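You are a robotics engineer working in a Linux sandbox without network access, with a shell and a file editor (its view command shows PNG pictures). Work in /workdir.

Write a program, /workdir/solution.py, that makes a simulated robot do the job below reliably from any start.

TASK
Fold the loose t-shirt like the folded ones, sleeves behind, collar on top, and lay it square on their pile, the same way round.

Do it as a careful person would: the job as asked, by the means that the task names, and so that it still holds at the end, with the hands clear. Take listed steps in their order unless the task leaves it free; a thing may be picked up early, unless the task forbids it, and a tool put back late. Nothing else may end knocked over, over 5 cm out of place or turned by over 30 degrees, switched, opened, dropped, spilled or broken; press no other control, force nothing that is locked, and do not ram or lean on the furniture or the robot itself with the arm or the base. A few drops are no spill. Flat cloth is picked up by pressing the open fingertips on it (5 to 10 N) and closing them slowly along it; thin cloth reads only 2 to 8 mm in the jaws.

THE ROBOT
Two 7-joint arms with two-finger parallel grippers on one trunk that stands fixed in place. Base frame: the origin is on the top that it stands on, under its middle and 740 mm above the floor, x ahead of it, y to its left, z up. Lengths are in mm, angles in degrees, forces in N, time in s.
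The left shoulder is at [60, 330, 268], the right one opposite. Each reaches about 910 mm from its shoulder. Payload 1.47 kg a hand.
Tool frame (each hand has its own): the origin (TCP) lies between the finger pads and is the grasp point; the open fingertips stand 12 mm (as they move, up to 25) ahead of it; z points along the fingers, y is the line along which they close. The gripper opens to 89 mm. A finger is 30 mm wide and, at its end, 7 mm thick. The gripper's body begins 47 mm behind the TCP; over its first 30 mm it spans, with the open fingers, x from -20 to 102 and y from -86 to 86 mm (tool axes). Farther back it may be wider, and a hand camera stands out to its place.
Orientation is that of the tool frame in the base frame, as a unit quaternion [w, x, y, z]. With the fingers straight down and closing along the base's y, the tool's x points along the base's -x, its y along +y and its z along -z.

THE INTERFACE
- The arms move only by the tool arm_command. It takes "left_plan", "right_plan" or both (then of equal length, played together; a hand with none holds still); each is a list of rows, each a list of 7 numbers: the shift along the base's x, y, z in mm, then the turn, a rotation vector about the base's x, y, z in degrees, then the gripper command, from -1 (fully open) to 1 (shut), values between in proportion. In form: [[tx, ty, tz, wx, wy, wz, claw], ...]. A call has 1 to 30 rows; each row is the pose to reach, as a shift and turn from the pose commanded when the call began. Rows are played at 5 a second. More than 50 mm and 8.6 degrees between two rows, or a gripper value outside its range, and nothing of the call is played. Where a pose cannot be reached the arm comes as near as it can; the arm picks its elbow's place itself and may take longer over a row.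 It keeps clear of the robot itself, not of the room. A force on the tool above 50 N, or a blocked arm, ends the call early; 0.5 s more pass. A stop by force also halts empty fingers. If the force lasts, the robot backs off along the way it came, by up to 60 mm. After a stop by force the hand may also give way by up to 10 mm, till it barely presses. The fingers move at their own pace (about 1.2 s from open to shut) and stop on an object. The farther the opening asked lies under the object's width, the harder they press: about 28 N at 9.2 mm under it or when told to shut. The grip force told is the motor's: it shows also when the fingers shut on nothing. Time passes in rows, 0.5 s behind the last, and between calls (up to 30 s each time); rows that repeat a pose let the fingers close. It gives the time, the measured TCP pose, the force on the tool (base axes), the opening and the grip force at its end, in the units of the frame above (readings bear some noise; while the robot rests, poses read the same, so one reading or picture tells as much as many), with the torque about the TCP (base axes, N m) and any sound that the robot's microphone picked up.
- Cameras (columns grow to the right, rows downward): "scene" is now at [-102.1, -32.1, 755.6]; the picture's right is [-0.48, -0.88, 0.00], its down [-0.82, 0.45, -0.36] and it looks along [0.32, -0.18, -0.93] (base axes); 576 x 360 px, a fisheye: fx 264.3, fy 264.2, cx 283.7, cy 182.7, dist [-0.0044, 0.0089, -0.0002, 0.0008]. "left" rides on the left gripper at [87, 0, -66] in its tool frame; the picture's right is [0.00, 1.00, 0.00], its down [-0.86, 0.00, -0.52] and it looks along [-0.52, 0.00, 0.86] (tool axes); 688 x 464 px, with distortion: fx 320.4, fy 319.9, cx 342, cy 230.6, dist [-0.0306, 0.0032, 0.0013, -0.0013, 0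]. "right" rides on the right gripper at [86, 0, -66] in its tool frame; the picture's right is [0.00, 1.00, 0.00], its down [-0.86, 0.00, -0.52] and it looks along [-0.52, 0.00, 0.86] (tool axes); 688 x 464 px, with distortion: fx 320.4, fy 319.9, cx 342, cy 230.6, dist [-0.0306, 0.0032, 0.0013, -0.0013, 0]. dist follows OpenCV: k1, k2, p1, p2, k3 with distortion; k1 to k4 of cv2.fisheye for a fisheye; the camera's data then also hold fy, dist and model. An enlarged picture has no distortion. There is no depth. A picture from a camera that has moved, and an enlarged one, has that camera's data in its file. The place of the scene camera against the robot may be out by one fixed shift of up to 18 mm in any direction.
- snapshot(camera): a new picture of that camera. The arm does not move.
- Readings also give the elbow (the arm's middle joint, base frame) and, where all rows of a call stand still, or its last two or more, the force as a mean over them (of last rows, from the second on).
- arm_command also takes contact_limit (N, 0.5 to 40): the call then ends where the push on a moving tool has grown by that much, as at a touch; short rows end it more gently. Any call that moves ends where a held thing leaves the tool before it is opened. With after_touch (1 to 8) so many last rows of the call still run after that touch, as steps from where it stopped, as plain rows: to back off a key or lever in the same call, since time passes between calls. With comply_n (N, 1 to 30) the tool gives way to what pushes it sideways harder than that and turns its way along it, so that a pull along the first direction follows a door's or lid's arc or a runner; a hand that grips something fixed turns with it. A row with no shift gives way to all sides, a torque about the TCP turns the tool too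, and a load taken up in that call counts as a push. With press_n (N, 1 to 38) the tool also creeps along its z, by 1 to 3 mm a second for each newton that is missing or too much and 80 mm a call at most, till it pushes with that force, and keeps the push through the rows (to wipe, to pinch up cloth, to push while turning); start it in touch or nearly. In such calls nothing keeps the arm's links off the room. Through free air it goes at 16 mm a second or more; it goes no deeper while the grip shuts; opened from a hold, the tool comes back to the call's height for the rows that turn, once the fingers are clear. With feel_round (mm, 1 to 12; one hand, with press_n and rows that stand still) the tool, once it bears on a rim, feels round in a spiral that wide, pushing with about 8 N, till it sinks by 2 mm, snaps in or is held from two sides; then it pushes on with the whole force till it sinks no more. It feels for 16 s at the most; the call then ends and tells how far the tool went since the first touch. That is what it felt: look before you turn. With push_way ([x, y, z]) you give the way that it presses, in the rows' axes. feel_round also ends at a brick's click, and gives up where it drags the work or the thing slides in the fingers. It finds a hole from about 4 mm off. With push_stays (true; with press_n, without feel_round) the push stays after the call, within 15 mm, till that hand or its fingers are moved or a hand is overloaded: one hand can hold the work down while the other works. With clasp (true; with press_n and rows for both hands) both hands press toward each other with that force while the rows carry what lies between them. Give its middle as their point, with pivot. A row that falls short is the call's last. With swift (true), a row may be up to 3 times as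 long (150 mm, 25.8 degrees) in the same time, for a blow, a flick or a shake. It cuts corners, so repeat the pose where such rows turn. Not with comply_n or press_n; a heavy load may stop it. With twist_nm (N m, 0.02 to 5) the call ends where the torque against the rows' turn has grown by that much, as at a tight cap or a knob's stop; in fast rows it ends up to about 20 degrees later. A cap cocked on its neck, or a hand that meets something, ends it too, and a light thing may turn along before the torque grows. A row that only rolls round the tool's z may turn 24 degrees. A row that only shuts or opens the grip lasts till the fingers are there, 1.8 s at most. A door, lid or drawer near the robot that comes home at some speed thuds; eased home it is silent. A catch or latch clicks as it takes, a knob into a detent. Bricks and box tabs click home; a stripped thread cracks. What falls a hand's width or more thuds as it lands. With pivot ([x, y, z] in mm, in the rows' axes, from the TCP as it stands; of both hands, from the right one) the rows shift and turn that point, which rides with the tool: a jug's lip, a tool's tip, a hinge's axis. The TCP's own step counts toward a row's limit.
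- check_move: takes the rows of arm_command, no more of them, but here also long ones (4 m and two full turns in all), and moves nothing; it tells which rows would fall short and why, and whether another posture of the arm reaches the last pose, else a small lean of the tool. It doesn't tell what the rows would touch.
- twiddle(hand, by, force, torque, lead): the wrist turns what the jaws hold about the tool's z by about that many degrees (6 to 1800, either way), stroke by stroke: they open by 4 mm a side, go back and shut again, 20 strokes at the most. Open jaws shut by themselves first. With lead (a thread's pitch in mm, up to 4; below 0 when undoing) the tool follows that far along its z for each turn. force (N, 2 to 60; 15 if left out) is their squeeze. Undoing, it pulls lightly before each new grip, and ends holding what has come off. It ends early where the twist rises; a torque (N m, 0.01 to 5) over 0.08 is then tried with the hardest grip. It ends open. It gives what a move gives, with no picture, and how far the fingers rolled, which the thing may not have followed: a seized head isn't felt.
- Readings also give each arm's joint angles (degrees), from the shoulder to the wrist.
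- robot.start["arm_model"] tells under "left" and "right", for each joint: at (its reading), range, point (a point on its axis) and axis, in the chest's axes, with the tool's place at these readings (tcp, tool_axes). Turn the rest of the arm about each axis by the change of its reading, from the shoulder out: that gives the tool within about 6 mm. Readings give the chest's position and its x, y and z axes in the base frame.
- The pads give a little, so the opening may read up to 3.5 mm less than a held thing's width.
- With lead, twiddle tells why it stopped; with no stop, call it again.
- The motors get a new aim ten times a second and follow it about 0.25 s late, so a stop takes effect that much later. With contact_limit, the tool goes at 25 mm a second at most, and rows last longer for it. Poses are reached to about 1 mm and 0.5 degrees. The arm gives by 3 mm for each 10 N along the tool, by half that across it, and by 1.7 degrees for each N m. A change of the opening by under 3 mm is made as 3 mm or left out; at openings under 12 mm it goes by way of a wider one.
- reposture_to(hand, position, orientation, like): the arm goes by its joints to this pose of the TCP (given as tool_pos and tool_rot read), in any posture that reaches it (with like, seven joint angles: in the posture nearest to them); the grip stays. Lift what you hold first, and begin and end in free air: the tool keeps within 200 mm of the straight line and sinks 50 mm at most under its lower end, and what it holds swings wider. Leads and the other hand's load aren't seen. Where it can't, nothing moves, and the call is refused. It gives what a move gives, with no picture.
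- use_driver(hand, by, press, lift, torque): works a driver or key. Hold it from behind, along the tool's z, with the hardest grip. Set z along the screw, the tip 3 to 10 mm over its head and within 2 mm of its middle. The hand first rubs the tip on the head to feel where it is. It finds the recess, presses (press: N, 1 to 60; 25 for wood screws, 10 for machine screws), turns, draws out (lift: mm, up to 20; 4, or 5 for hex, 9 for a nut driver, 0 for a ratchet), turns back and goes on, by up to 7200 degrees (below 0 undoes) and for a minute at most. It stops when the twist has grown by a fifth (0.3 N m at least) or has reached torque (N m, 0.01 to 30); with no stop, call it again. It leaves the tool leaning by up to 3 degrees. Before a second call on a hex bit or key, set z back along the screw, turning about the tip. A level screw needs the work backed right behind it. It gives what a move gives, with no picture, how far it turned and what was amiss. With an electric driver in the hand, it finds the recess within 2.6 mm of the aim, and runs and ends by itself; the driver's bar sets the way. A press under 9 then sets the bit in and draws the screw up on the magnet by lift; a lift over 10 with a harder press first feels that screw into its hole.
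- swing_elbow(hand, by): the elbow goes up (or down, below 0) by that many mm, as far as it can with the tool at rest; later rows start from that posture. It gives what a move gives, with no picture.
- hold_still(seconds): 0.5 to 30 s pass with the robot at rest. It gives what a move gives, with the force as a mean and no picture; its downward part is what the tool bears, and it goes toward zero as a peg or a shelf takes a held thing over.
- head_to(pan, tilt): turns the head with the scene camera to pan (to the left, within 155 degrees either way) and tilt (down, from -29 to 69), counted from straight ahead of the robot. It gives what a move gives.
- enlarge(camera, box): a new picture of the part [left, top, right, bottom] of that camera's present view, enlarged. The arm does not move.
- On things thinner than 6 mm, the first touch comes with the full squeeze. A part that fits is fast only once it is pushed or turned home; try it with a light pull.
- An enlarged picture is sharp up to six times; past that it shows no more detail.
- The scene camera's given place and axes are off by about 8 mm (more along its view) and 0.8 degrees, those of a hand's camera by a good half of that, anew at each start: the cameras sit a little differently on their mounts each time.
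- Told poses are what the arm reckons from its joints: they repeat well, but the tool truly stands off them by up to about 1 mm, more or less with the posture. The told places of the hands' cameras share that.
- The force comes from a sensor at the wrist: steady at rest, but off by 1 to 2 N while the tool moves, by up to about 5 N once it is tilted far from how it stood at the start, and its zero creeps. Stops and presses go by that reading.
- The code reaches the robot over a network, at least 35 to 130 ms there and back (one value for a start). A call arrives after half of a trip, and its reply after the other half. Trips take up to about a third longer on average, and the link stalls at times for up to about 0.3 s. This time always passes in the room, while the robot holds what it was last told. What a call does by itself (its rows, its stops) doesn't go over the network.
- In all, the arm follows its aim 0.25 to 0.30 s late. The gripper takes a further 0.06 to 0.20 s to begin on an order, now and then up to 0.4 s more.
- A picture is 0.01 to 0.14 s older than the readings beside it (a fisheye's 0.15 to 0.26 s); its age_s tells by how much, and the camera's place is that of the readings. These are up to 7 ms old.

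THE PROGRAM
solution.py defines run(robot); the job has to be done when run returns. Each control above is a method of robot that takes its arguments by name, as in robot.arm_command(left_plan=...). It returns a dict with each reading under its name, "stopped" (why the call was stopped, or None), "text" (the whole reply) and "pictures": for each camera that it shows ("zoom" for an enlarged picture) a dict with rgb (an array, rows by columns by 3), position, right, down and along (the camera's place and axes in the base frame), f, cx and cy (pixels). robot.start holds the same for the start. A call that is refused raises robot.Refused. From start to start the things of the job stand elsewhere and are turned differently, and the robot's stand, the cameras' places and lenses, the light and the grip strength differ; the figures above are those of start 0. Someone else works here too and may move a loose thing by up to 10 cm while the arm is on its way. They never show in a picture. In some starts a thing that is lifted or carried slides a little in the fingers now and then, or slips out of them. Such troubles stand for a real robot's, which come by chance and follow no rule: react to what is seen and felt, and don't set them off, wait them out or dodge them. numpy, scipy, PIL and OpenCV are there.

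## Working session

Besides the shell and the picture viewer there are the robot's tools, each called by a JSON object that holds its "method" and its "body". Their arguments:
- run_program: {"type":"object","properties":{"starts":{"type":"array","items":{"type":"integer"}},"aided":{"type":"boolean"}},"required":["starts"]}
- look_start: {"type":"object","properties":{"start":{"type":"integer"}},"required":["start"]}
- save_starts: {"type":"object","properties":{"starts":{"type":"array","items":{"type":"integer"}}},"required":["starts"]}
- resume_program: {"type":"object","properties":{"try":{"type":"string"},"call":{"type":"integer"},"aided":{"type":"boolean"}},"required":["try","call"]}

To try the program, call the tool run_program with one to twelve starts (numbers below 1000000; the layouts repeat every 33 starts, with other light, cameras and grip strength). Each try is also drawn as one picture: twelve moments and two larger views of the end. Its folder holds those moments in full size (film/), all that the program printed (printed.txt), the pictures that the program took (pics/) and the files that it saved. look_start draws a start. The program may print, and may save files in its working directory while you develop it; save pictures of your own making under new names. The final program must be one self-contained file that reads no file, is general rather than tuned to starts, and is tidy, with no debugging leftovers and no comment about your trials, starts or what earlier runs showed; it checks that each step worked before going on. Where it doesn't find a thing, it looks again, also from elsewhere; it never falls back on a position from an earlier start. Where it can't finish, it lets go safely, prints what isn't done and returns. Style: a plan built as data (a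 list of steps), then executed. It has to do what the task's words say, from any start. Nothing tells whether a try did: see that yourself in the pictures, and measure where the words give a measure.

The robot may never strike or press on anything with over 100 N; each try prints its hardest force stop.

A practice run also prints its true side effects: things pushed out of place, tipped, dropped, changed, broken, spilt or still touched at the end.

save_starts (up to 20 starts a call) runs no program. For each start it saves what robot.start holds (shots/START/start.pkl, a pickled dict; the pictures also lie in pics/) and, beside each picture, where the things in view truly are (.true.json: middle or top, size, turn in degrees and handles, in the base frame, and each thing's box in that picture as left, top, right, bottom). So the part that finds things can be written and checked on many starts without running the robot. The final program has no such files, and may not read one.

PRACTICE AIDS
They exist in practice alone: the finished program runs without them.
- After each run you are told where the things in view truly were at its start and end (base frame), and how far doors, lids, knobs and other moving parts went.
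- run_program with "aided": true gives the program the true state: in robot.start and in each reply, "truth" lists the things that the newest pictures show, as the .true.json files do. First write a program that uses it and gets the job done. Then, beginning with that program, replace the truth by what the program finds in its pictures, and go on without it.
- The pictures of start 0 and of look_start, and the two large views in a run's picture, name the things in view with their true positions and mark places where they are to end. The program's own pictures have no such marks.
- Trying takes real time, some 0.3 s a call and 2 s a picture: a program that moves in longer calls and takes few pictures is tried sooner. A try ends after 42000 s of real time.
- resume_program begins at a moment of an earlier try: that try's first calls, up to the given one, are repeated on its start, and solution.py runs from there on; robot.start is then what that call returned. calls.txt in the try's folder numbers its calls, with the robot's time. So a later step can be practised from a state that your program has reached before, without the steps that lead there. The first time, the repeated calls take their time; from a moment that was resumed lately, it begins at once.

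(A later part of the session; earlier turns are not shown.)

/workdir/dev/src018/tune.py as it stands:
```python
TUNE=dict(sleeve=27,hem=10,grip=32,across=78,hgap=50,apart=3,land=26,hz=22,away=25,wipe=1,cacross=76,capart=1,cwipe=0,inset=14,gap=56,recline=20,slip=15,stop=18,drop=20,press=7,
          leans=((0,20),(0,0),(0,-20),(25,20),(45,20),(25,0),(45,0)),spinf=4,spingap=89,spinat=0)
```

View /workdir/view/a.png

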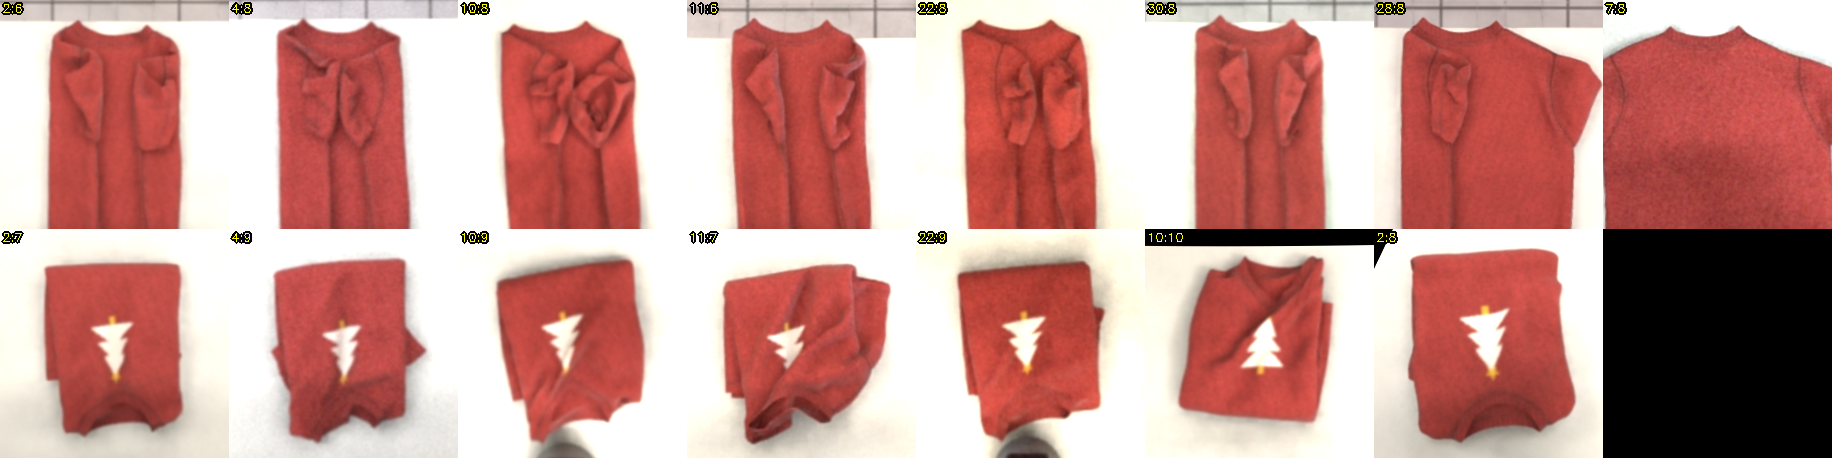

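```bash
cd /workdir && wc -l src/* && cat src/a_head.py src/tune.py src/b_arms.py
```

```text
  193 src/a_head.py
  381 src/b_arms.py
  201 src/c_eye.py
  200 src/d_moves.py
  310 src/e_job.py
    4 src/tune.py
 1289 total
"""Fold the loose t-shirt like the folded ones and lay it on their pile.

The heap is drawn out by a sleeve, stretched between both sleeves and then laid
face down by its hem. Both sides are folded in, the shoulders are folded down to
the hem, and the packet is carried to the pile by its folded edge. A pile that is
in the way or out of both hands' reach is slid aside under the fingertips and put
back afterwards. A hand camera measures the shirt before and after every move.

Lengths are in mm, angles in degrees and forces in N, in the robot's base frame.
"""
from collections import namedtuple
from itertools import product

import cv2
import numpy as np
from scipy import ndimage
from scipy.optimize import least_squares
from scipy.spatial.transform import Rotation

# The robot.
SIDE = {"left": 1, "right": -1}
OTHER = {"left": "right", "right": "left"}
BASE = {hand: np.array([60.0, 330.0 * side]) for hand, side in SIDE.items()}
BASE_RADIUS = 63
OPEN = 89                # widest opening of the fingers
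TIP = 25                 # nearly shut fingertips stand this far ahead of the TCP
HOVER = 130              # fingertip height at which work on the table begins and ends
REAR = -150              # no link goes farther back than the head's mast does

# The shirt, flat: (across, along) from the middle of its hem.
SHIRT_LENGTH = 428
HEM_WIDTH = 305
PRINT_TO_COLLAR = 120
# The shirt, folded.
PILE_WIDTH, PILE_LENGTH, PILE_HEIGHT = 189, 229, 42
PRINT_TO_MIDDLE = 34     # from the middle of the chest print to that of a folded shirt


class Trouble(Exception):
    """A move could not be made, or did not have its effect."""


class NoWay(Trouble):
    """The arms have no safe way to make a move."""


class Undone(Trouble):
    """The shirt is out of shape and has to be spread out anew."""


class Askew(Trouble):
    """The folded shirt has been taken off the pile again and has to be laid on it anew."""


# ---------------------------------------------------------------- geometry

def wrap(angle):
    return (angle + 180) % 360 - 180


def direction(angle):
    return np.array([np.cos(np.radians(angle)), np.sin(np.radians(angle))])


def bearing(vector):
    return float(np.degrees(np.arctan2(vector[1], vector[0])))


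def norm(vectors):
    return np.linalg.norm(vectors, axis=-1)


def shortfall(value, wanted, tolerance):
    """A cost: 0 down to `wanted`, 1 at `tolerance` below it, and rising fast."""
    return (np.maximum(wanted - value, 0) / tolerance) ** 2


class Frame:
    """A place on the table, with an `along` axis and an `across` axis to its left."""

    def __init__(self, origin, heading):
        self.origin, self.heading = np.asarray(origin, float), wrap(heading)
        self.along, self.across = direction(heading), direction(heading + 90)

    def at(self, across, along):
        return (self.origin + np.multiply.outer(across, self.across)
                + np.multiply.outer(along, self.along))

    def local(self, points):
        offset = points - self.origin
        return offset @ self.across, offset @ self.along

    def shifted(self, across, along):
        return Frame(self.at(across, along), self.heading)

    def sides(self):
        """Each hand, with the side of this frame (1 for its left) that it is on."""
        return [(hand, side if self.along[0] > 0 else -side) for hand, side in SIDE.items()]


def pile_distance(pile, points):
    """How far the points lie outside the pile's rectangle (negative inside)."""
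    across, along = pile.local(points)
    across, along = abs(across) - PILE_WIDTH / 2, abs(along) - PILE_LENGTH / 2
    inside = np.minimum(np.maximum(across, along), 0)
    return np.hypot(np.maximum(across, 0), np.maximum(along, 0)) + inside


def pile_corners(pile):
    return pile.at(np.array([1, 1, -1, -1]) * PILE_WIDTH / 2,
                   np.array([1, -1, 1, -1]) * PILE_LENGTH / 2)


def tool_poses(keys):
    """TCP positions and tool orientations for keys as a Path holds them."""
    keys = np.atleast_2d(keys)
    zero = np.zeros(len(keys))
    lean = Rotation.from_rotvec(np.c_[keys[:, 5], -keys[:, 4], zero], degrees=True)
    yaw = Rotation.from_rotvec(np.c_[zero, zero, keys[:, 3] + 180], degrees=True)
    turn = lean * yaw * Rotation.from_rotvec([0, np.pi, 0])
    return keys[:, :3] - turn.apply([0, 0, TIP]), turn


class Path:
    """One way for a hand to make a move; `cost` says how much less it is liked.

    A key is [x, y, z, yaw, lean x, lean y, opening]: the place of the fingertips,
    the bearing of the hand's camera, and the angle by which the fingers point off
    the vertical, as a vector on the table.
    """

    def __init__(self, xy, z, yaw, lean=(0, 0), gap=OPEN, cost=0.0):
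        self.keys = [np.array([*xy, z, yaw, *lean, gap], float)]
        self.rows = [1]
        self.cost = cost

    def to(self, xy=None, z=None, turn=0, lean=None, gap=None, pace=42, rows=1):
        """Adds a key, reached at `pace` mm a row and in at least `rows` rows."""
        key = self.keys[-1].copy()
        key[3] += turn
        for part, value in ((slice(0, 2), xy), (2, z), (slice(4, 6), lean), (6, gap)):
            if value is not None:
                key[part] = value
        change = key - self.keys[-1]
        self.rows.append(int(np.ceil(max(rows, norm(change[:3]) / pace, norm(change[3:6]) / 8))))
        self.keys.append(key)
        return self

    def arc(self, xy, z, height, steps, lean=(0, 0)):
        """Adds half an ellipse that ends at `xy`, `z`, leaning by `lean` more."""
        start = self.keys[-1]
        for share in np.arange(1, steps + 1) / steps:
            self.to(start[:2] + (xy - start[:2]) * (1 - np.cos(np.pi * share)) / 2,
                    start[2] + (z - start[2]) * share + height * np.sin(np.pi * share),
                    lean=start[4:6] + np.multiply(lean, share))
        return self

    def settle(self, z):
        """Moves the keys at which the fingertips touch down to the height felt there."""
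        planned = self.keys[SHUT_KEY][2]
        for key in self.keys:
            if key[2] == planned:
                key[2] = z

    def release(self, away=(0, 0), stroke=False):
        """Adds letting go and rising with a shift by `away`, or stroking the cloth that way."""
        xy, z = self.keys[-1][:2], self.keys[-1][2]
        self.to(xy + away if stroke else xy, z + 2, gap=20 if stroke else 32, rows=3)
        return self.to(xy + away, z + 40, rows=2).to(z=z + HOVER)


def pinch_path(xy, yaw, lean=(0, 0), surface=0.5, gap=45, cost=0.0):
    """A path that sets the open fingertips on cloth at height `surface` and shuts them."""
    touch = surface + 15 * np.sin(np.radians(norm(lean)))
    path = Path(xy, surface + HOVER, yaw, lean, gap, cost)
    return path.to(z=touch + 10).to(z=touch, rows=2).to(gap=0)


SHUT_KEY = 3             # the key of a pinch_path at which the fingers have shut


def row_counts(paths):
    """How many rows lead to each key when the paths are played in step."""
    return np.max([path.rows for path in paths], axis=0, initial=1)


def sample(paths, counts, first, last):
    """The rows that take the paths through keys first..last: [path, row, 7]."""
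    keys = np.array([path.keys for path in paths])
    return np.stack([keys[:, i] - (keys[:, i] - keys[:, i - 1]) * left / counts[i]
                     for i in range(first, last + 1) for left in range(counts[i])[::-1]], axis=1)


TUNE=dict(sleeve=(170,335,27),grip=32,across=78,hgap=50,apart=3,land=15,hz=22,away=25,wipe=1,cacross=76,capart=2,cwipe=0,inset=14,gap=56,recline=20,slip=15,stop=18,drop=20,
          leans=((0,20),(0,0),(0,-20),(25,20),(45,20),(25,0),(45,0)),bx=(315,345),back=14)


# ---------------------------------------------------------------- arms

# Balls [x, y, z, radius] that cover the head's mast, and a hand in its tool frame.
MAST_BALLS = np.array([[0, 0, 15, 40], [45, 0, 72, 28], [0, 0, 80, 35], [-125, 0, 760, 70]]
                      + [[-0.2 * z, 0, 85 + z, 28] for z in range(60, 660, 60)])
HAND_BALLS = np.array([[0, 0, 8, 17], [0, 0, 8, 17], [0, 22, -45, 24], [0, -22, -45, 24],
                       [0, 20, -85, 36], [0, -20, -85, 36], [90, 0, -78, 23],
                       [55, 0, -108, 14], [-42, 0, -105, 24], [0, 0, -135, 46],
                       [0, 0, -195, 44], [0, 0, -260, 44]], float)
FINGER_TRAVEL = np.array([0.5, -0.5, 0.45, -0.45] + [0] * 8)
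LINK_RADII = np.array([60, 50, 50, 55, 50, 50, 50, 50, 65, 60, 50, 45, 45, 45], float)
RADII = np.r_[LINK_RADII, HAND_BALLS[:, 3]]
SHOULDER, FOREARM, HAND, FINGERS = slice(0, 8), slice(8, 14), slice(14, 26), slice(14, 16)
JOINT_MARGINS = np.array([16, 16, 32, 3, 16, 16, 16])
WORST_COST = 30          # no move that costs more is made
ALOFT = 280              # with the fingertips higher, an elbow may be swung in mid-move

# A path with the posture it begins in, the swing that the elbow is kept at (or NaN),
# and the arm's balls along it.
Course = namedtuple("Course", "cost path start swing balls")


def clearance(balls, radii, others, other_radii):
    """The smallest distance between two sets of balls, over their last axis."""
    squares = ((balls ** 2).sum(-1)[..., None] + (others ** 2).sum(-1)[..., None, :]
               - 2 * balls @ np.swapaxes(others, -1, -2))
    return (np.sqrt(abs(squares)) - radii[:, None] - other_radii).min(axis=(-2, -1))


def wall_clearance(balls, walls):
    """How far an arm's balls keep within the walls behind and ahead."""
    return np.minimum(balls[..., 0] - RADII - walls[0], walls[1] - balls[..., 0] - RADII).min(-1)


class Chain:
    """The kinematics of one arm, for many postures (in radians) at once."""

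    def __init__(self, hand, start):
        model, chest = start["arm_model"][hand], np.array(start["chest position"])
        self.hand, self.mirror = hand, -SIDE[hand]
        self.axes = np.array(model["axis"]) / norm(model["axis"])[:, None]
        self.points, self.tcp = chest + model["point"], chest + model["tcp"]
        self.tool = np.array(model["tool_axes"]).T
        self.zero, self.limits = np.radians(model["at"]), np.radians(model["range"]).T
        self.shunned = []        # postures from which a move has not gone as planned

    def forward(self, joints):
        """TCP, tool axes, and a point and the axis of every joint."""
        turn, shift = np.tile(np.eye(3), (len(joints), 1, 1)), np.zeros((len(joints), 3))
        points, axes = [], []
        for axis, point, angle in zip(self.axes, self.points, (joints - self.zero).T):
            points.append(turn @ point + shift)
            axes.append(turn @ axis)
            turn = turn @ Rotation.from_rotvec(np.outer(angle, axis)).as_matrix()
            shift = points[-1] - turn @ point
        return turn @ self.tcp + shift, turn @ self.tool, np.stack(points, 1), np.stack(axes, 1)

    def elbow(self, points, axes):
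        """The elbow's swing about the line from shoulder to wrist, and each joint's part in it."""
        upper, line = points[:, 3] - points[:, 1], points[:, 5] - points[:, 1]
        line *= self.mirror / norm(line)[:, None]
        outward, tangent = np.cross(line, [0, 0, 1]), np.cross(line, upper)
        angle = np.arctan2((upper * outward).sum(1), (tangent * outward).sum(1))
        rates = (np.cross(axes, upper[:, None]) * tangent[:, None]).sum(2) * (np.arange(7) < 3)
        return angle, rates / norm(tangent)[:, None] ** 2

    def solve(self, joints, keys, steps, swing=None):
        """Moves the joints as little as possible to reach the keys, as the robot does.

        With `swing`, the elbow also goes toward that angle (in radians) outward from its
        highest place. Returns the joints and the tool's remaining error.
        """
        places, turns = tool_poses(keys)
        for _ in range(steps):
            tcp, tool, points, axes = self.forward(joints)
            error = np.c_[(places - tcp) / 1000,
                          (turns * Rotation.from_matrix(tool).inv()).as_rotvec()]
            effect = np.dstack([np.cross(axes, tcp[:, None] - points) / 1000, axes])
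            if swing is not None:
                angle, rates = self.elbow(points, axes)
                effect = np.dstack([effect, rates])
                error = np.c_[error, np.clip(swing - angle, -0.11, 0.11)]
            normal = effect.transpose(0, 2, 1) @ effect + 1e-4 * np.eye(error.shape[1])
            change = (effect @ np.linalg.solve(normal, error[..., None]))[..., 0]
            joints = joints + change / np.maximum(abs(change).max(1, keepdims=True) / 0.5, 1)
        return joints, norm(error[:, :6]) * 1000

    def swinging(self, joints, keys, swing):
        """Postures that take the elbow back to its swing in small steps, the tool at rest."""
        steps = [joints]
        for _ in range(4):
            steps.append(self.solve(steps[-1], keys, 3, swing)[0])
        return steps[1:]

    def postures(self, keys):
        """Postures all round the elbow's swing for each key: joints, swings, key indices."""
        index, swing, branch = np.array(list(product(
            range(len(keys)), range(-60, 61, 10), (1, -1)))).T
        keys, swing = keys[index], np.radians(swing)
        reach = keys[:, :2] - BASE[self.hand]
        azimuth = self.mirror * np.degrees(np.arctan2(reach[:, 1], reach[:, 0]))
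        ahead = np.clip((norm(reach) - 500) / 375, -0.5, 0.5) * np.cos(swing)
        aside = np.degrees(np.arctan2(branch * np.sin(swing), branch * ahead))
        tilt = branch * np.degrees(np.arcsin(np.hypot(np.sin(swing), ahead)))
        seeds = np.tile([0.0, 0, 0, 115, 0, 70, 0], (len(keys), 1))
        seeds[:, [0, 1, 2, 6]] = np.c_[azimuth - aside, tilt, aside,
                                       azimuth - self.mirror * keys[:, 3]]
        joints, error = self.solve(np.radians(seeds), keys, 12, swing)
        joints = np.radians(wrap(np.degrees(joints)))
        good = (error < 1) & (joints > self.limits[0]).all(1) & (joints < self.limits[1]).all(1)
        return joints[good], swing[good], index[good]

    def balls(self, joints, gaps):
        """The middles of the balls that cover arm and hand; RADII gives their sizes."""
        tcp, tool, points, axes = self.forward(joints)
        shoulder, elbow, wrist = points[:, 1], points[:, 3], points[:, 5]
        up, housing, upper, _, fore, pitch, _ = self.mirror * axes.transpose(1, 0, 2)
        links = [shoulder - 250 * up, shoulder - 170 * up, shoulder - 90 * up, shoulder,
                 shoulder + 80 * housing, shoulder + 80 * housing + 110 * upper,
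                 shoulder + 120 * upper, shoulder + 210 * upper,
                 elbow, wrist - 290 * fore, wrist - 190 * fore,
                 wrist - 95 * fore - 65 * pitch, wrist - 65 * pitch, wrist]
        hand = HAND_BALLS[:, :3] + np.outer(gaps, FINGER_TRAVEL)[..., None] * [0, 1, 0]
        hand = tcp[:, None] + hand @ tool.transpose(0, 2, 1)
        return np.concatenate([np.stack(links, 1), hand], axis=1)

    def strain(self, joints, balls, walls):
        """The cost of nearing joint limits, singular postures, walls and the robot."""
        margin = np.degrees(np.minimum(joints - self.limits[0], self.limits[1] - joints))
        room = np.min([
            wall_clearance(balls, walls),
            balls[:, FOREARM, 2].min(1) - 140,
            clearance(balls, RADII, MAST_BALLS[:, :3], MAST_BALLS[:, 3]),
            clearance(balls[:, HAND], RADII[HAND], balls[:, SHOULDER], RADII[SHOULDER])], axis=0)
        return (shortfall(room, 22, 4) + shortfall(margin / JOINT_MARGINS, 1, 0.2).max(1)
                + shortfall(np.hypot(np.sin(joints[:, 1]), np.cos(joints[:, 2])), 0.55, 0.1)
                + shortfall(np.degrees(joints[:, 3]), 50, 5)
                + shortfall(np.degrees(joints[:, 5]), 25, 7))

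    def transit(self, start, goals):
        """The balls along the way from one posture to others: [goal, moment, ball, 3]."""
        return np.stack([self.balls(start + share * (goals - start), [OPEN] * len(goals))
                         for share in np.linspace(0, 1, 9)], axis=1)

    def courses(self, paths, counts, now, walls):
        """Follows every path from every posture, and gives the cheapest courses."""
        starts, swings, index = self.postures(np.array([path.keys[0] for path in paths]))
        if not len(index):
            return []
        way = self.transit(now, starts)[:, 1:-1]
        fixed = (np.array([path.cost for path in paths])[index] + 0.25 * norm(starts - now)
                 + sum(8 * (norm(starts - posture) < 0.6) for posture in self.shunned)
                 + shortfall(wall_clearance(way, walls).min(1), 12, 3)
                 + np.minimum(shortfall(way[:, :, FINGERS, 2].min((1, 2)), 100, 15), 6))
        trial = np.tile(np.arange(len(index)), 3)
        swings = np.r_[swings * np.nan, swings, swings * 0]
        fixed, worst, joints, trace = fixed[trial] + 3 * np.isfinite(swings), 0, starts[trial], []
        for key in range(len(counts)):
            for keys in sample(paths, counts, key, key).transpose(1, 0, 2):
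                keys = keys[index[trial]]
                joints, error = self.solve(joints, keys, 3)
                trace.append(self.balls(joints, keys[:, 6]))
                worst = np.maximum(worst, self.strain(joints, trace[-1], walls) + error ** 2)
            held = np.isfinite(swings) & (keys[:, 2] > ALOFT)
            if key and held.any():
                joints[held] = self.swinging(joints[held], keys[held], swings[held])[-1]
            alive = fixed + worst < WORST_COST
            if not alive.any():
                return []
            trial, swings, fixed, worst, joints, *trace = (
                values[alive] for values in (trial, swings, fixed, worst, joints, *trace))
        return [Course(fixed[i] + worst[i], paths[index[trial[i]]], starts[trial[i]], swings[i],
                       np.array([balls[i] for balls in trace]))
                for i in np.argsort(fixed + worst)[:24]]


class Arms:
    """Chooses among paths and postures, and plays them on the robot."""

    def __init__(self, robot):
        self.robot, self.reading = robot, robot.start
        self.chains = {hand: Chain(hand, robot.start) for hand in SIDE}
        self.walls = (REAR, np.inf)
        self.aim = {hand: self.measured(hand) for hand in SIDE}
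        self.courses = {}

    def measured(self, hand):
        """The key at which the hand stands."""
        turn = Rotation.from_quat(np.roll(self.reading[hand + "_tool_rot"], -1))
        fingers = turn.apply([0, 0, 1])
        lean = direction(bearing(fingers)) * np.degrees(np.arccos(np.clip(-fingers[2], -1, 1)))
        upright = Rotation.from_rotvec([-lean[1], lean[0], 0], degrees=True) * turn
        return np.array([*(self.reading[hand + "_tool_pos"] + TIP * fingers),
                         bearing(upright.apply([1, 0, 0])), *lean, self.gap(hand)])

    def gap(self, hand):
        return self.reading[hand + "_finger_gap"]

    def holds(self, hand):
        return 1.8 < self.gap(hand) < 16

    def force(self, hand):
        return np.array(self.reading[hand + "_force"])

    def joints(self, hand):
        return np.radians(self.reading[hand + "_joint angles"])

    def rank(self, options):
        """The safe pairs of courses for {hand: paths}; a hand without paths is parked."""
        counts = row_counts([path for paths in options.values() for path in paths])
        left, right = (
            self.chains[hand].courses(options.get(hand, [Path((340, 420 * side), 300, 0)]),
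                                      counts if hand in options else [1],
                                      self.joints(hand), self.walls)
            for hand, side in SIDE.items())
        pairs = []
        for one, other in product(left, right):
            apart = clearance(one.balls, RADII, other.balls, RADII).min()
            cost = one.cost + other.cost + shortfall(apart, 30, 5)
            if cost < WORST_COST:
                pairs.append((cost, {"left": one, "right": other}, list(options)))
        return pairs

    def choices(self, *alternatives):
        """The ways to make a move, best first. Less liked paths are weighed only at need."""
        costs = [path.cost for options in alternatives for paths in options.values()
                 for path in paths]
        for limit in (1, 4, np.inf):
            liked = [{hand: [path for path in paths if path.cost <= limit]
                      for hand, paths in options.items()} for options in alternatives]
            ranked = sorted((pair for options in liked if all(options.values())
                             for pair in self.rank(options)), key=lambda pair: pair[0])
            if max(costs, default=0) <= limit or ranked and ranked[0][0] < limit + 5:
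                return ranked

    def cost(self, *alternatives):
        return min((cost for cost, _, _ in self.choices(*alternatives)), default=np.inf)

    def stage(self, *alternatives):
        """Brings the hands to the start of the best paths on offer, and returns those."""
        for _, courses, working in self.choices(*alternatives)[:40]:
            if all(self.reposture(hand, courses[hand].path.keys[0], courses[hand].start)
                   for hand in self.order(courses, working)):
                self.courses = {hand: courses[hand] for hand in working}
                paths = {hand: courses[hand].path for hand in working}
                if any(abs(self.gap(hand) - path.keys[0][6]) > 5 for hand, path in paths.items()):
                    self.send({hand: path.keys[:1] for hand, path in paths.items()})
                return paths
        raise NoWay("the arms have no safe way to make the move")

    def order(self, courses, working):
        """The order in which the hands go to their starts, so that they do not meet."""
        way = {hand: self.chains[hand].transit(self.joints(hand), course.start[None])[0]
               for hand, course in courses.items()}
        room = {hand: min(clearance(way[hand][1:], RADII, way[other][0], RADII).min(),
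                          clearance(way[hand][-1], RADII, way[other], RADII).min())
                for hand, other in OTHER.items()}
        first = max(room, key=room.get)
        if room[first] < 15 and working:
            self.park()
        return first, OTHER[first]

    def reposture(self, hand, key, joints):
        """Goes to the key through free air. False if the robot refuses."""
        if (abs(joints - self.joints(hand)).max() < 0.15
                and norm(wrap(key - self.aim[hand])[:6]) < 0.5):
            return True
        places, turns = tool_poses(key)
        try:
            reply = self.robot.reposture_to(
                hand=hand, position=places[0].tolist(), like=np.degrees(joints).tolist(),
                orientation=np.roll(turns.as_quat()[0], 1).tolist())
        except self.robot.Refused:
            return False
        self.take(reply, {hand: key})
        return True

    def take(self, reply, aims, may_stop=False):
        """Notes a move's reply, and checks that the hands came to their aims."""
        self.reading = reply
        self.aim.update(aims)
        short = [hand for hand, key in aims.items() if norm(self.measured(hand)[:3] - key[:3]) > 12]
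        if reply["stopped"] or short:
            self.aim.update({hand: self.measured(hand) for hand in aims})
            if may_stop:
                return
            for hand in set(short) & set(self.courses):
                if "left the tool" not in (reply["stopped"] or ""):
                    self.chains[hand].shunned.append(self.courses[hand].start)
            raise Trouble(reply["stopped"] or "a hand fell short of its aim")

    def send(self, rows, **limits):
        """Plays {hand: keys}, one row for each key."""
        for first in range(0, max(map(len, rows.values())), 30):
            plans, aims = {}, {}
            for hand, keys in rows.items():
                keys = np.array(keys[first:first + 30])
                (place, turn), (places, turns) = tool_poses(self.aim[hand]), tool_poses(keys)
                plans[hand + "_plan"] = np.c_[
                    places - place, (turns * turn.inv()).as_rotvec(degrees=True),
                    np.clip(1 - 2 * keys[:, 6] / OPEN, -1, 1)].tolist()
                aims[hand] = keys[-1]
            self.take(self.robot.arm_command(**plans, **limits), aims, may_stop=bool(limits))

    def play(self, paths, first=1, last=None, **limits):
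        """Takes {hand: path} in step through keys first..last, steadying the elbows aloft."""
        counts = row_counts(paths.values())
        last = len(counts) - 1 if last is None else last
        for key in range(first, last + 1):
            steadied = [hand for hand, course in self.courses.items() if hand in paths
                        and np.isfinite(course.swing) and paths[hand].keys[key][2] > ALOFT]
            if steadied or key == last:
                self.send(dict(zip(paths, sample(paths.values(), counts, first, key))), **limits)
                first = key + 1
            for hand in steadied:
                for joints in self.chains[hand].swinging(self.joints(hand)[None], self.aim[hand],
                                                         self.courses[hand].swing):
                    self.reposture(hand, self.aim[hand], joints[0])

    def here(self, hand):
        """A path that begins where the hand is."""
        x, y, z, yaw, *lean, gap = self.aim[hand]
        return Path((x, y), z, yaw, lean, gap)

    def press(self, paths, force):
        """Plays staged paths until their fingertips bear on the cloth with `force`."""
        unloaded = {hand: self.force(hand)[2] for hand in paths}
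        self.play(paths, last=SHUT_KEY - 1)
        for _ in range(24):
            excess = {hand: self.force(hand)[2] - unloaded[hand] - force for hand in paths}
            fixes = {hand: self.here(hand).to(z=self.aim[hand][2] + np.clip(over / 2, -2.5, 3))
                     for hand, over in excess.items() if not -0.35 <= over / force <= 0.6}
            if not fixes:
                break
            if any(self.aim[hand][2] < paths[hand].keys[SHUT_KEY][2] - 22 for hand in fixes):
                raise Trouble("the fingertips found nothing to bear on")
            self.play(fixes)
        for hand, path in paths.items():
            path.settle(self.aim[hand][2])

    def pinch(self, paths):
        """Plays staged pinch paths until the fingers have shut on cloth."""
        self.press(paths, 7)
        self.play(paths, SHUT_KEY, SHUT_KEY)
        if not all(map(self.holds, paths)):
            raise Trouble("the fingers caught no cloth")

    def pull_taut(self, paths, key):
        """Moves the hands toward a key until the cloth is taut, and keeps that span after."""
        self.play(paths, key, key, contact_limit=4)
        if not all(map(self.holds, paths)):
            raise Trouble("the cloth slipped out of the fingers")
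        for hand, path in paths.items():
            way = (path.keys[key] - path.keys[key - 1])[:2]
            shift = self.aim[hand][:2] - path.keys[key][:2] - 3 * way / norm(way)
            for later in path.keys[key:]:
                later[:2] += shift

    def put_back(self, paths):
        """Takes the hands back along their paths, from where they are to where they pinched."""
        counts = row_counts(paths.values())
        rows = sample(paths.values(), counts, SHUT_KEY + 1, len(counts) - 1)
        aims = np.array([self.aim[hand] for hand in paths])
        reached = norm((rows - aims[:, None])[..., :3]).sum(0).argmin()
        if any(map(self.holds, paths)):
            self.send(dict(zip(paths, rows[:, reached::-1])))

    def park(self):
        self.stage({})

    def let_go(self):
        """Lowers whatever is held, opens the fingers and lifts them clear."""
        self.courses = {}
        held = list(filter(self.holds, SIDE))
        if held:
            self.play({hand: self.here(hand).to(z=min(self.aim[hand][2], 110), gap=0)
                       for hand in held})
        self.play({hand: self.here(hand).to(gap=max(self.gap(hand), 45))
                   .to(z=max(self.aim[hand][2], HOVER + PILE_HEIGHT)) for hand in SIDE})
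```

```bash
cd /workdir && cat src/c_eye.py
```

```text
# ---------------------------------------------------------------- seeing

CELL = 2                 # size of a cell in the maps of the table


class View:
    """A hand camera's picture, with `error` (shift and turn of its mount) taken out."""

    def __init__(self, picture, error=np.zeros(6)):
        self.picture = picture
        axes = np.array([picture["right"], picture["down"], picture["along"]]).T
        self.position = picture["position"] + axes @ error[:3]
        self.axes = axes @ Rotation.from_rotvec(error[3:], degrees=True).as_matrix()

    def colours(self, middle, half, z):
        """The cells of a square round `middle` at height z, and their colours."""
        steps = np.arange(-half, half, CELL)
        cells = middle + np.stack(np.meshgrid(steps, steps, indexing="ij"), axis=-1)
        rays = (np.dstack([cells, np.full(cells.shape[:2], z)]) - self.position) @ self.axes
        x, y = (rays[..., i] / np.maximum(rays[..., 2], 1) for i in (0, 1))
        picture, r2 = self.picture, np.minimum(x * x + y * y, 4)
        k1, k2, p1, p2, k3 = picture.get("dist", np.zeros(5))
        radial = 1 + r2 * (k1 + r2 * (k2 + r2 * k3))
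        columns = picture["f"] * (x * radial + 2 * p1 * x * y + p2 * (r2 + 2 * x * x))
        rows = (picture.get("fy", picture["f"])
                * (y * radial + 2 * p2 * x * y + p1 * (r2 + 2 * y * y)))
        image = cv2.GaussianBlur(np.asarray(picture["rgb"], np.float32), (0, 0), 0.6)
        return cells, cv2.remap(image, np.float32(columns + picture["cx"]),
                                np.float32(rows + picture["cy"]), cv2.INTER_LINEAR)

    def cloth(self, z, middle=None, half=520):
        """Cells at height z, which of them show red cloth, and their colours."""
        cells, colours = self.colours(self.position[:2] if middle is None else middle, half, z)
        red, green, blue = colours.transpose(2, 0, 1)
        mask = ((red - green) / (red + green + 25) > 0.17) & (
            (green - blue) / (green + blue + 25) < 0.2)
        return cells, mask, colours

    def prints(self, z):
        """Frames on the chest prints that lie in full view, heading for the collar."""
        cells, mask, _ = self.cloth(z)
        labels, count = ndimage.label(ndimage.binary_fill_holes(mask) & ~mask)
        found = []
        for label in np.flatnonzero(np.bincount(labels.ravel()) * CELL ** 2 > 1200)[1:]:
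            points = cells[labels == label]
            spread = (points - points.mean(0)) @ [1, 1j]
            if 35 < abs(spread).max() < 75:
                top = np.angle(spread[abs(spread).argmax()], deg=True)
                heading = top + wrap(np.angle((spread ** 3).sum(), deg=True) - 3 * top) / 3
                found.append(Frame(points.mean(0), heading))
        return found

    def piles(self):
        """Frames in the middle of the folded shirts that lie on top."""
        cells, mask, _ = self.cloth(PILE_HEIGHT)
        frames = [mark.shifted(0, PRINT_TO_MIDDLE) for mark in self.prints(PILE_HEIGHT)]
        return [frame for frame in frames if mask[pile_distance(frame, cells) < -12].mean() > 0.7]

    def table_edge(self, middle):
        """How far ahead the table ends, near `middle`, and whether a plain wall follows."""
        cells, mask, colours = self.cloth(0, middle, 185)
        shade = np.log(colours + 5)
        shade[ndimage.binary_dilation(mask, iterations=8)] = np.nan
        steps = np.ma.median(np.ma.masked_invalid(shade[4:] - shade[:-4]), axis=1)
        steps = abs(steps.filled(0)).max(1)
        first = int(np.argmax(steps > min(0.05, 0.9 * steps.max())))
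        row = first + int(steps[first:first + 6].argmax()) + 2
        beyond = np.nan_to_num(shade[min(row + 6, len(shade) - 2):row + 26, :, 1])
        beyond = ndimage.uniform_filter1d(beyond, 9, axis=0)
        floor_joints = (ndimage.median_filter(beyond, (1, 11)) - beyond > 0.08).mean()
        return cells[row, 0, 0], floor_joints < 0.02


class Eye:
    """Looks straight down with one hand's camera."""

    def __init__(self, arms):
        self.arms, self.hand, self.error = arms, "left", np.zeros(6)

    def snapshot(self, hand):
        picture = self.arms.robot.snapshot(camera=hand)["pictures"][hand]
        return View(picture, self.error * (hand == self.hand))

    def look(self, xy, height=560, yaws=(0,)):
        self.arms.stage({self.hand: [
            Path(xy - 53 * direction(yaw), height - 114, yaw, 19 * direction(yaw), cost=rank)
            for rank, yaw in enumerate(yaws)]})
        return self.snapshot(self.hand)

    def calibrate(self, mark):
        """Finds the camera's error from views of the pile's print from several sides."""
        outward = bearing(mark - BASE[self.hand])
        sightings = []
        for turn, height, aside in ((0, 520, 130), (0, 300, -90), (110, 330, 70),
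                                    (110, 520, -60), (-110, 520, 60), (-110, 330, -70)):
            above = Frame(mark + 40 * direction(outward), outward + turn).at(aside, 0)
            try:
                view = self.look(above, height, [outward + turn * share for share in (1, 0.7)])
            except Trouble:
                continue
            sightings += [(view.picture, ([*seen.origin, PILE_HEIGHT] - view.position) @ view.axes)
                          for seen in view.prints(PILE_HEIGHT) if norm(seen.origin - mark) < 30]

        def misfit(unknown):
            parts = [unknown[:3] / 4, unknown[3:6] / 0.35, (unknown[6:] - mark) / 10]
            for picture, ray in sightings:
                view = View(picture, unknown[:6])
                ray = view.axes @ ray
                hit = view.position + ray * (PILE_HEIGHT - view.position[2]) / ray[2]
                parts.append(hit[:2] - unknown[6:])
            return np.concatenate(parts)

        self.error = least_squares(misfit, np.r_[self.error, mark], loss="soft_l1").x[:6]


class Shape:
    """The outline, at height z, of the largest piece of cloth apart from `pile`."""

    def __init__(self, view, pile, table_end, z):
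        cells, mask, colours = view.cloth(z)
        loose = mask & (cells[..., 0] < table_end + 60)
        if pile is not None:
            above = (view.position[2] - PILE_HEIGHT) / (view.position[2] - z)
            on_top = view.position[:2] + (cells - view.position[:2]) * above
            loose &= np.minimum(pile_distance(pile, cells), pile_distance(pile, on_top)) > 10
        labels, count = ndimage.label(ndimage.binary_opening(loose))
        sizes = np.bincount(labels.ravel(), minlength=2)[1:] * CELL ** 2
        if sizes.max() < 4000:
            raise Trouble("the loose shirt is not in view")
        shirt = ndimage.binary_fill_holes(labels == sizes.argmax() + 1)
        white = shirt & ~mask & (colours[..., 1] > 1.5 * np.median(colours[shirt][:, 1]))
        self.view, self.points = view, cells[shirt]
        self.middle = self.points.mean(0)
        self.supported = self.points[self.points[:, 0] < max(table_end - 20, self.middle[0])]
        self.face_up = white.sum() * CELL ** 2 > 600
        self.whole = colours[ndimage.binary_dilation(shirt, iterations=3)].any(axis=1).all()

    def end(self, heading):
        """A frame on the part on the table that reaches farthest in a direction."""
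        reach = self.supported @ direction(heading)
        return Frame(self.supported[reach > reach.max() - 8].mean(0), heading)

    def tips(self):
        """Frames on the parts that stick out, heading outward; long, broad ones first."""
        points, tips = self.supported, []
        while len(points) and len(tips) < 3:
            far = points[norm(points - self.middle).argmax()]
            tips.append(Frame(far, bearing(far - self.middle)))
            points = points[(points - self.middle) @ tips[-1].along
                            < 0.7 * norm(points - self.middle)]
        return sorted(tips, key=lambda tip: -norm(tip.origin - self.middle)
                      * (norm(self.points - tip.origin) < 25).sum() ** 0.4)

    def box(self, headings):
        """The smallest rectangle round nearly all of it: middle, width and length."""
        boxes = []
        for heading in headings:
            frame = Frame(self.middle, heading)
            low, high = np.percentile(frame.local(self.points), [2, 98], axis=1)
            boxes.append((frame.shifted(*(low + high) / 2), *(high - low) / 0.96))
        return min(boxes, key=lambda box: box[1] * box[2])

    def hem(self):
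        """Frames in both corners of the hem, heading outward, if it lies open; else None."""
        best, best_fill = None, 0.9
        for heading in range(-180, 180, 3):
            across, along = Frame(self.middle, heading).local(self.points)
            depth = along.max() - along
            band, behind = across[abs(depth - 37) < 25], across[abs(depth - 95) < 15]
            fill = len(band) * CELL ** 2 / (50 * (np.ptp(band) + CELL))
            near = self.points[depth < 62]
            corners = [Frame(near[(near @ direction(heading + turn)).argmax()], heading + turn)
                       for turn in (-45, 45)]
            if (fill > best_fill and len(behind) and np.ptp(behind) > HEM_WIDTH - 8
                    and abs(np.ptp(band) - HEM_WIDTH - 5) < 30
                    and abs(norm(corners[0].origin - corners[1].origin) - HEM_WIDTH + 5) < 35):
                best, best_fill = corners, fill
        return best if len(self.points) * CELL ** 2 > 52000 else None

    def body(self, rough):
        """The shirt's frame, at its hem and heading for the neck, and its length."""
        across, along = rough.local(self.points)
        start = np.percentile(along[abs(across) < 80], 0.5)
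        band = across[(along > start + 40) & (along < start + 120)]
        hem = rough.at(band.mean(), start)
        collar = []
        for side in (1, -1):
            half = (side * across > 0) & (side * across < 85)
            if not half.any():
                raise Undone("the shirt is not where it was laid")
            collar.append(self.points[half & (along > along[half].max() - 6)].mean(0))
        neck = np.mean(collar, axis=0)
        return Frame(hem, bearing(neck - hem)), norm(neck - hem) + 4

    def edge(self, frame, side, first, last):
        """How far out one side lies, in bands of 20 mm along the frame."""
        across, along = frame.local(self.points)
        return np.array([np.max(side * across[abs(along - middle) < 10], initial=0)
                         for middle in range(first, last + 1, 20)])
```

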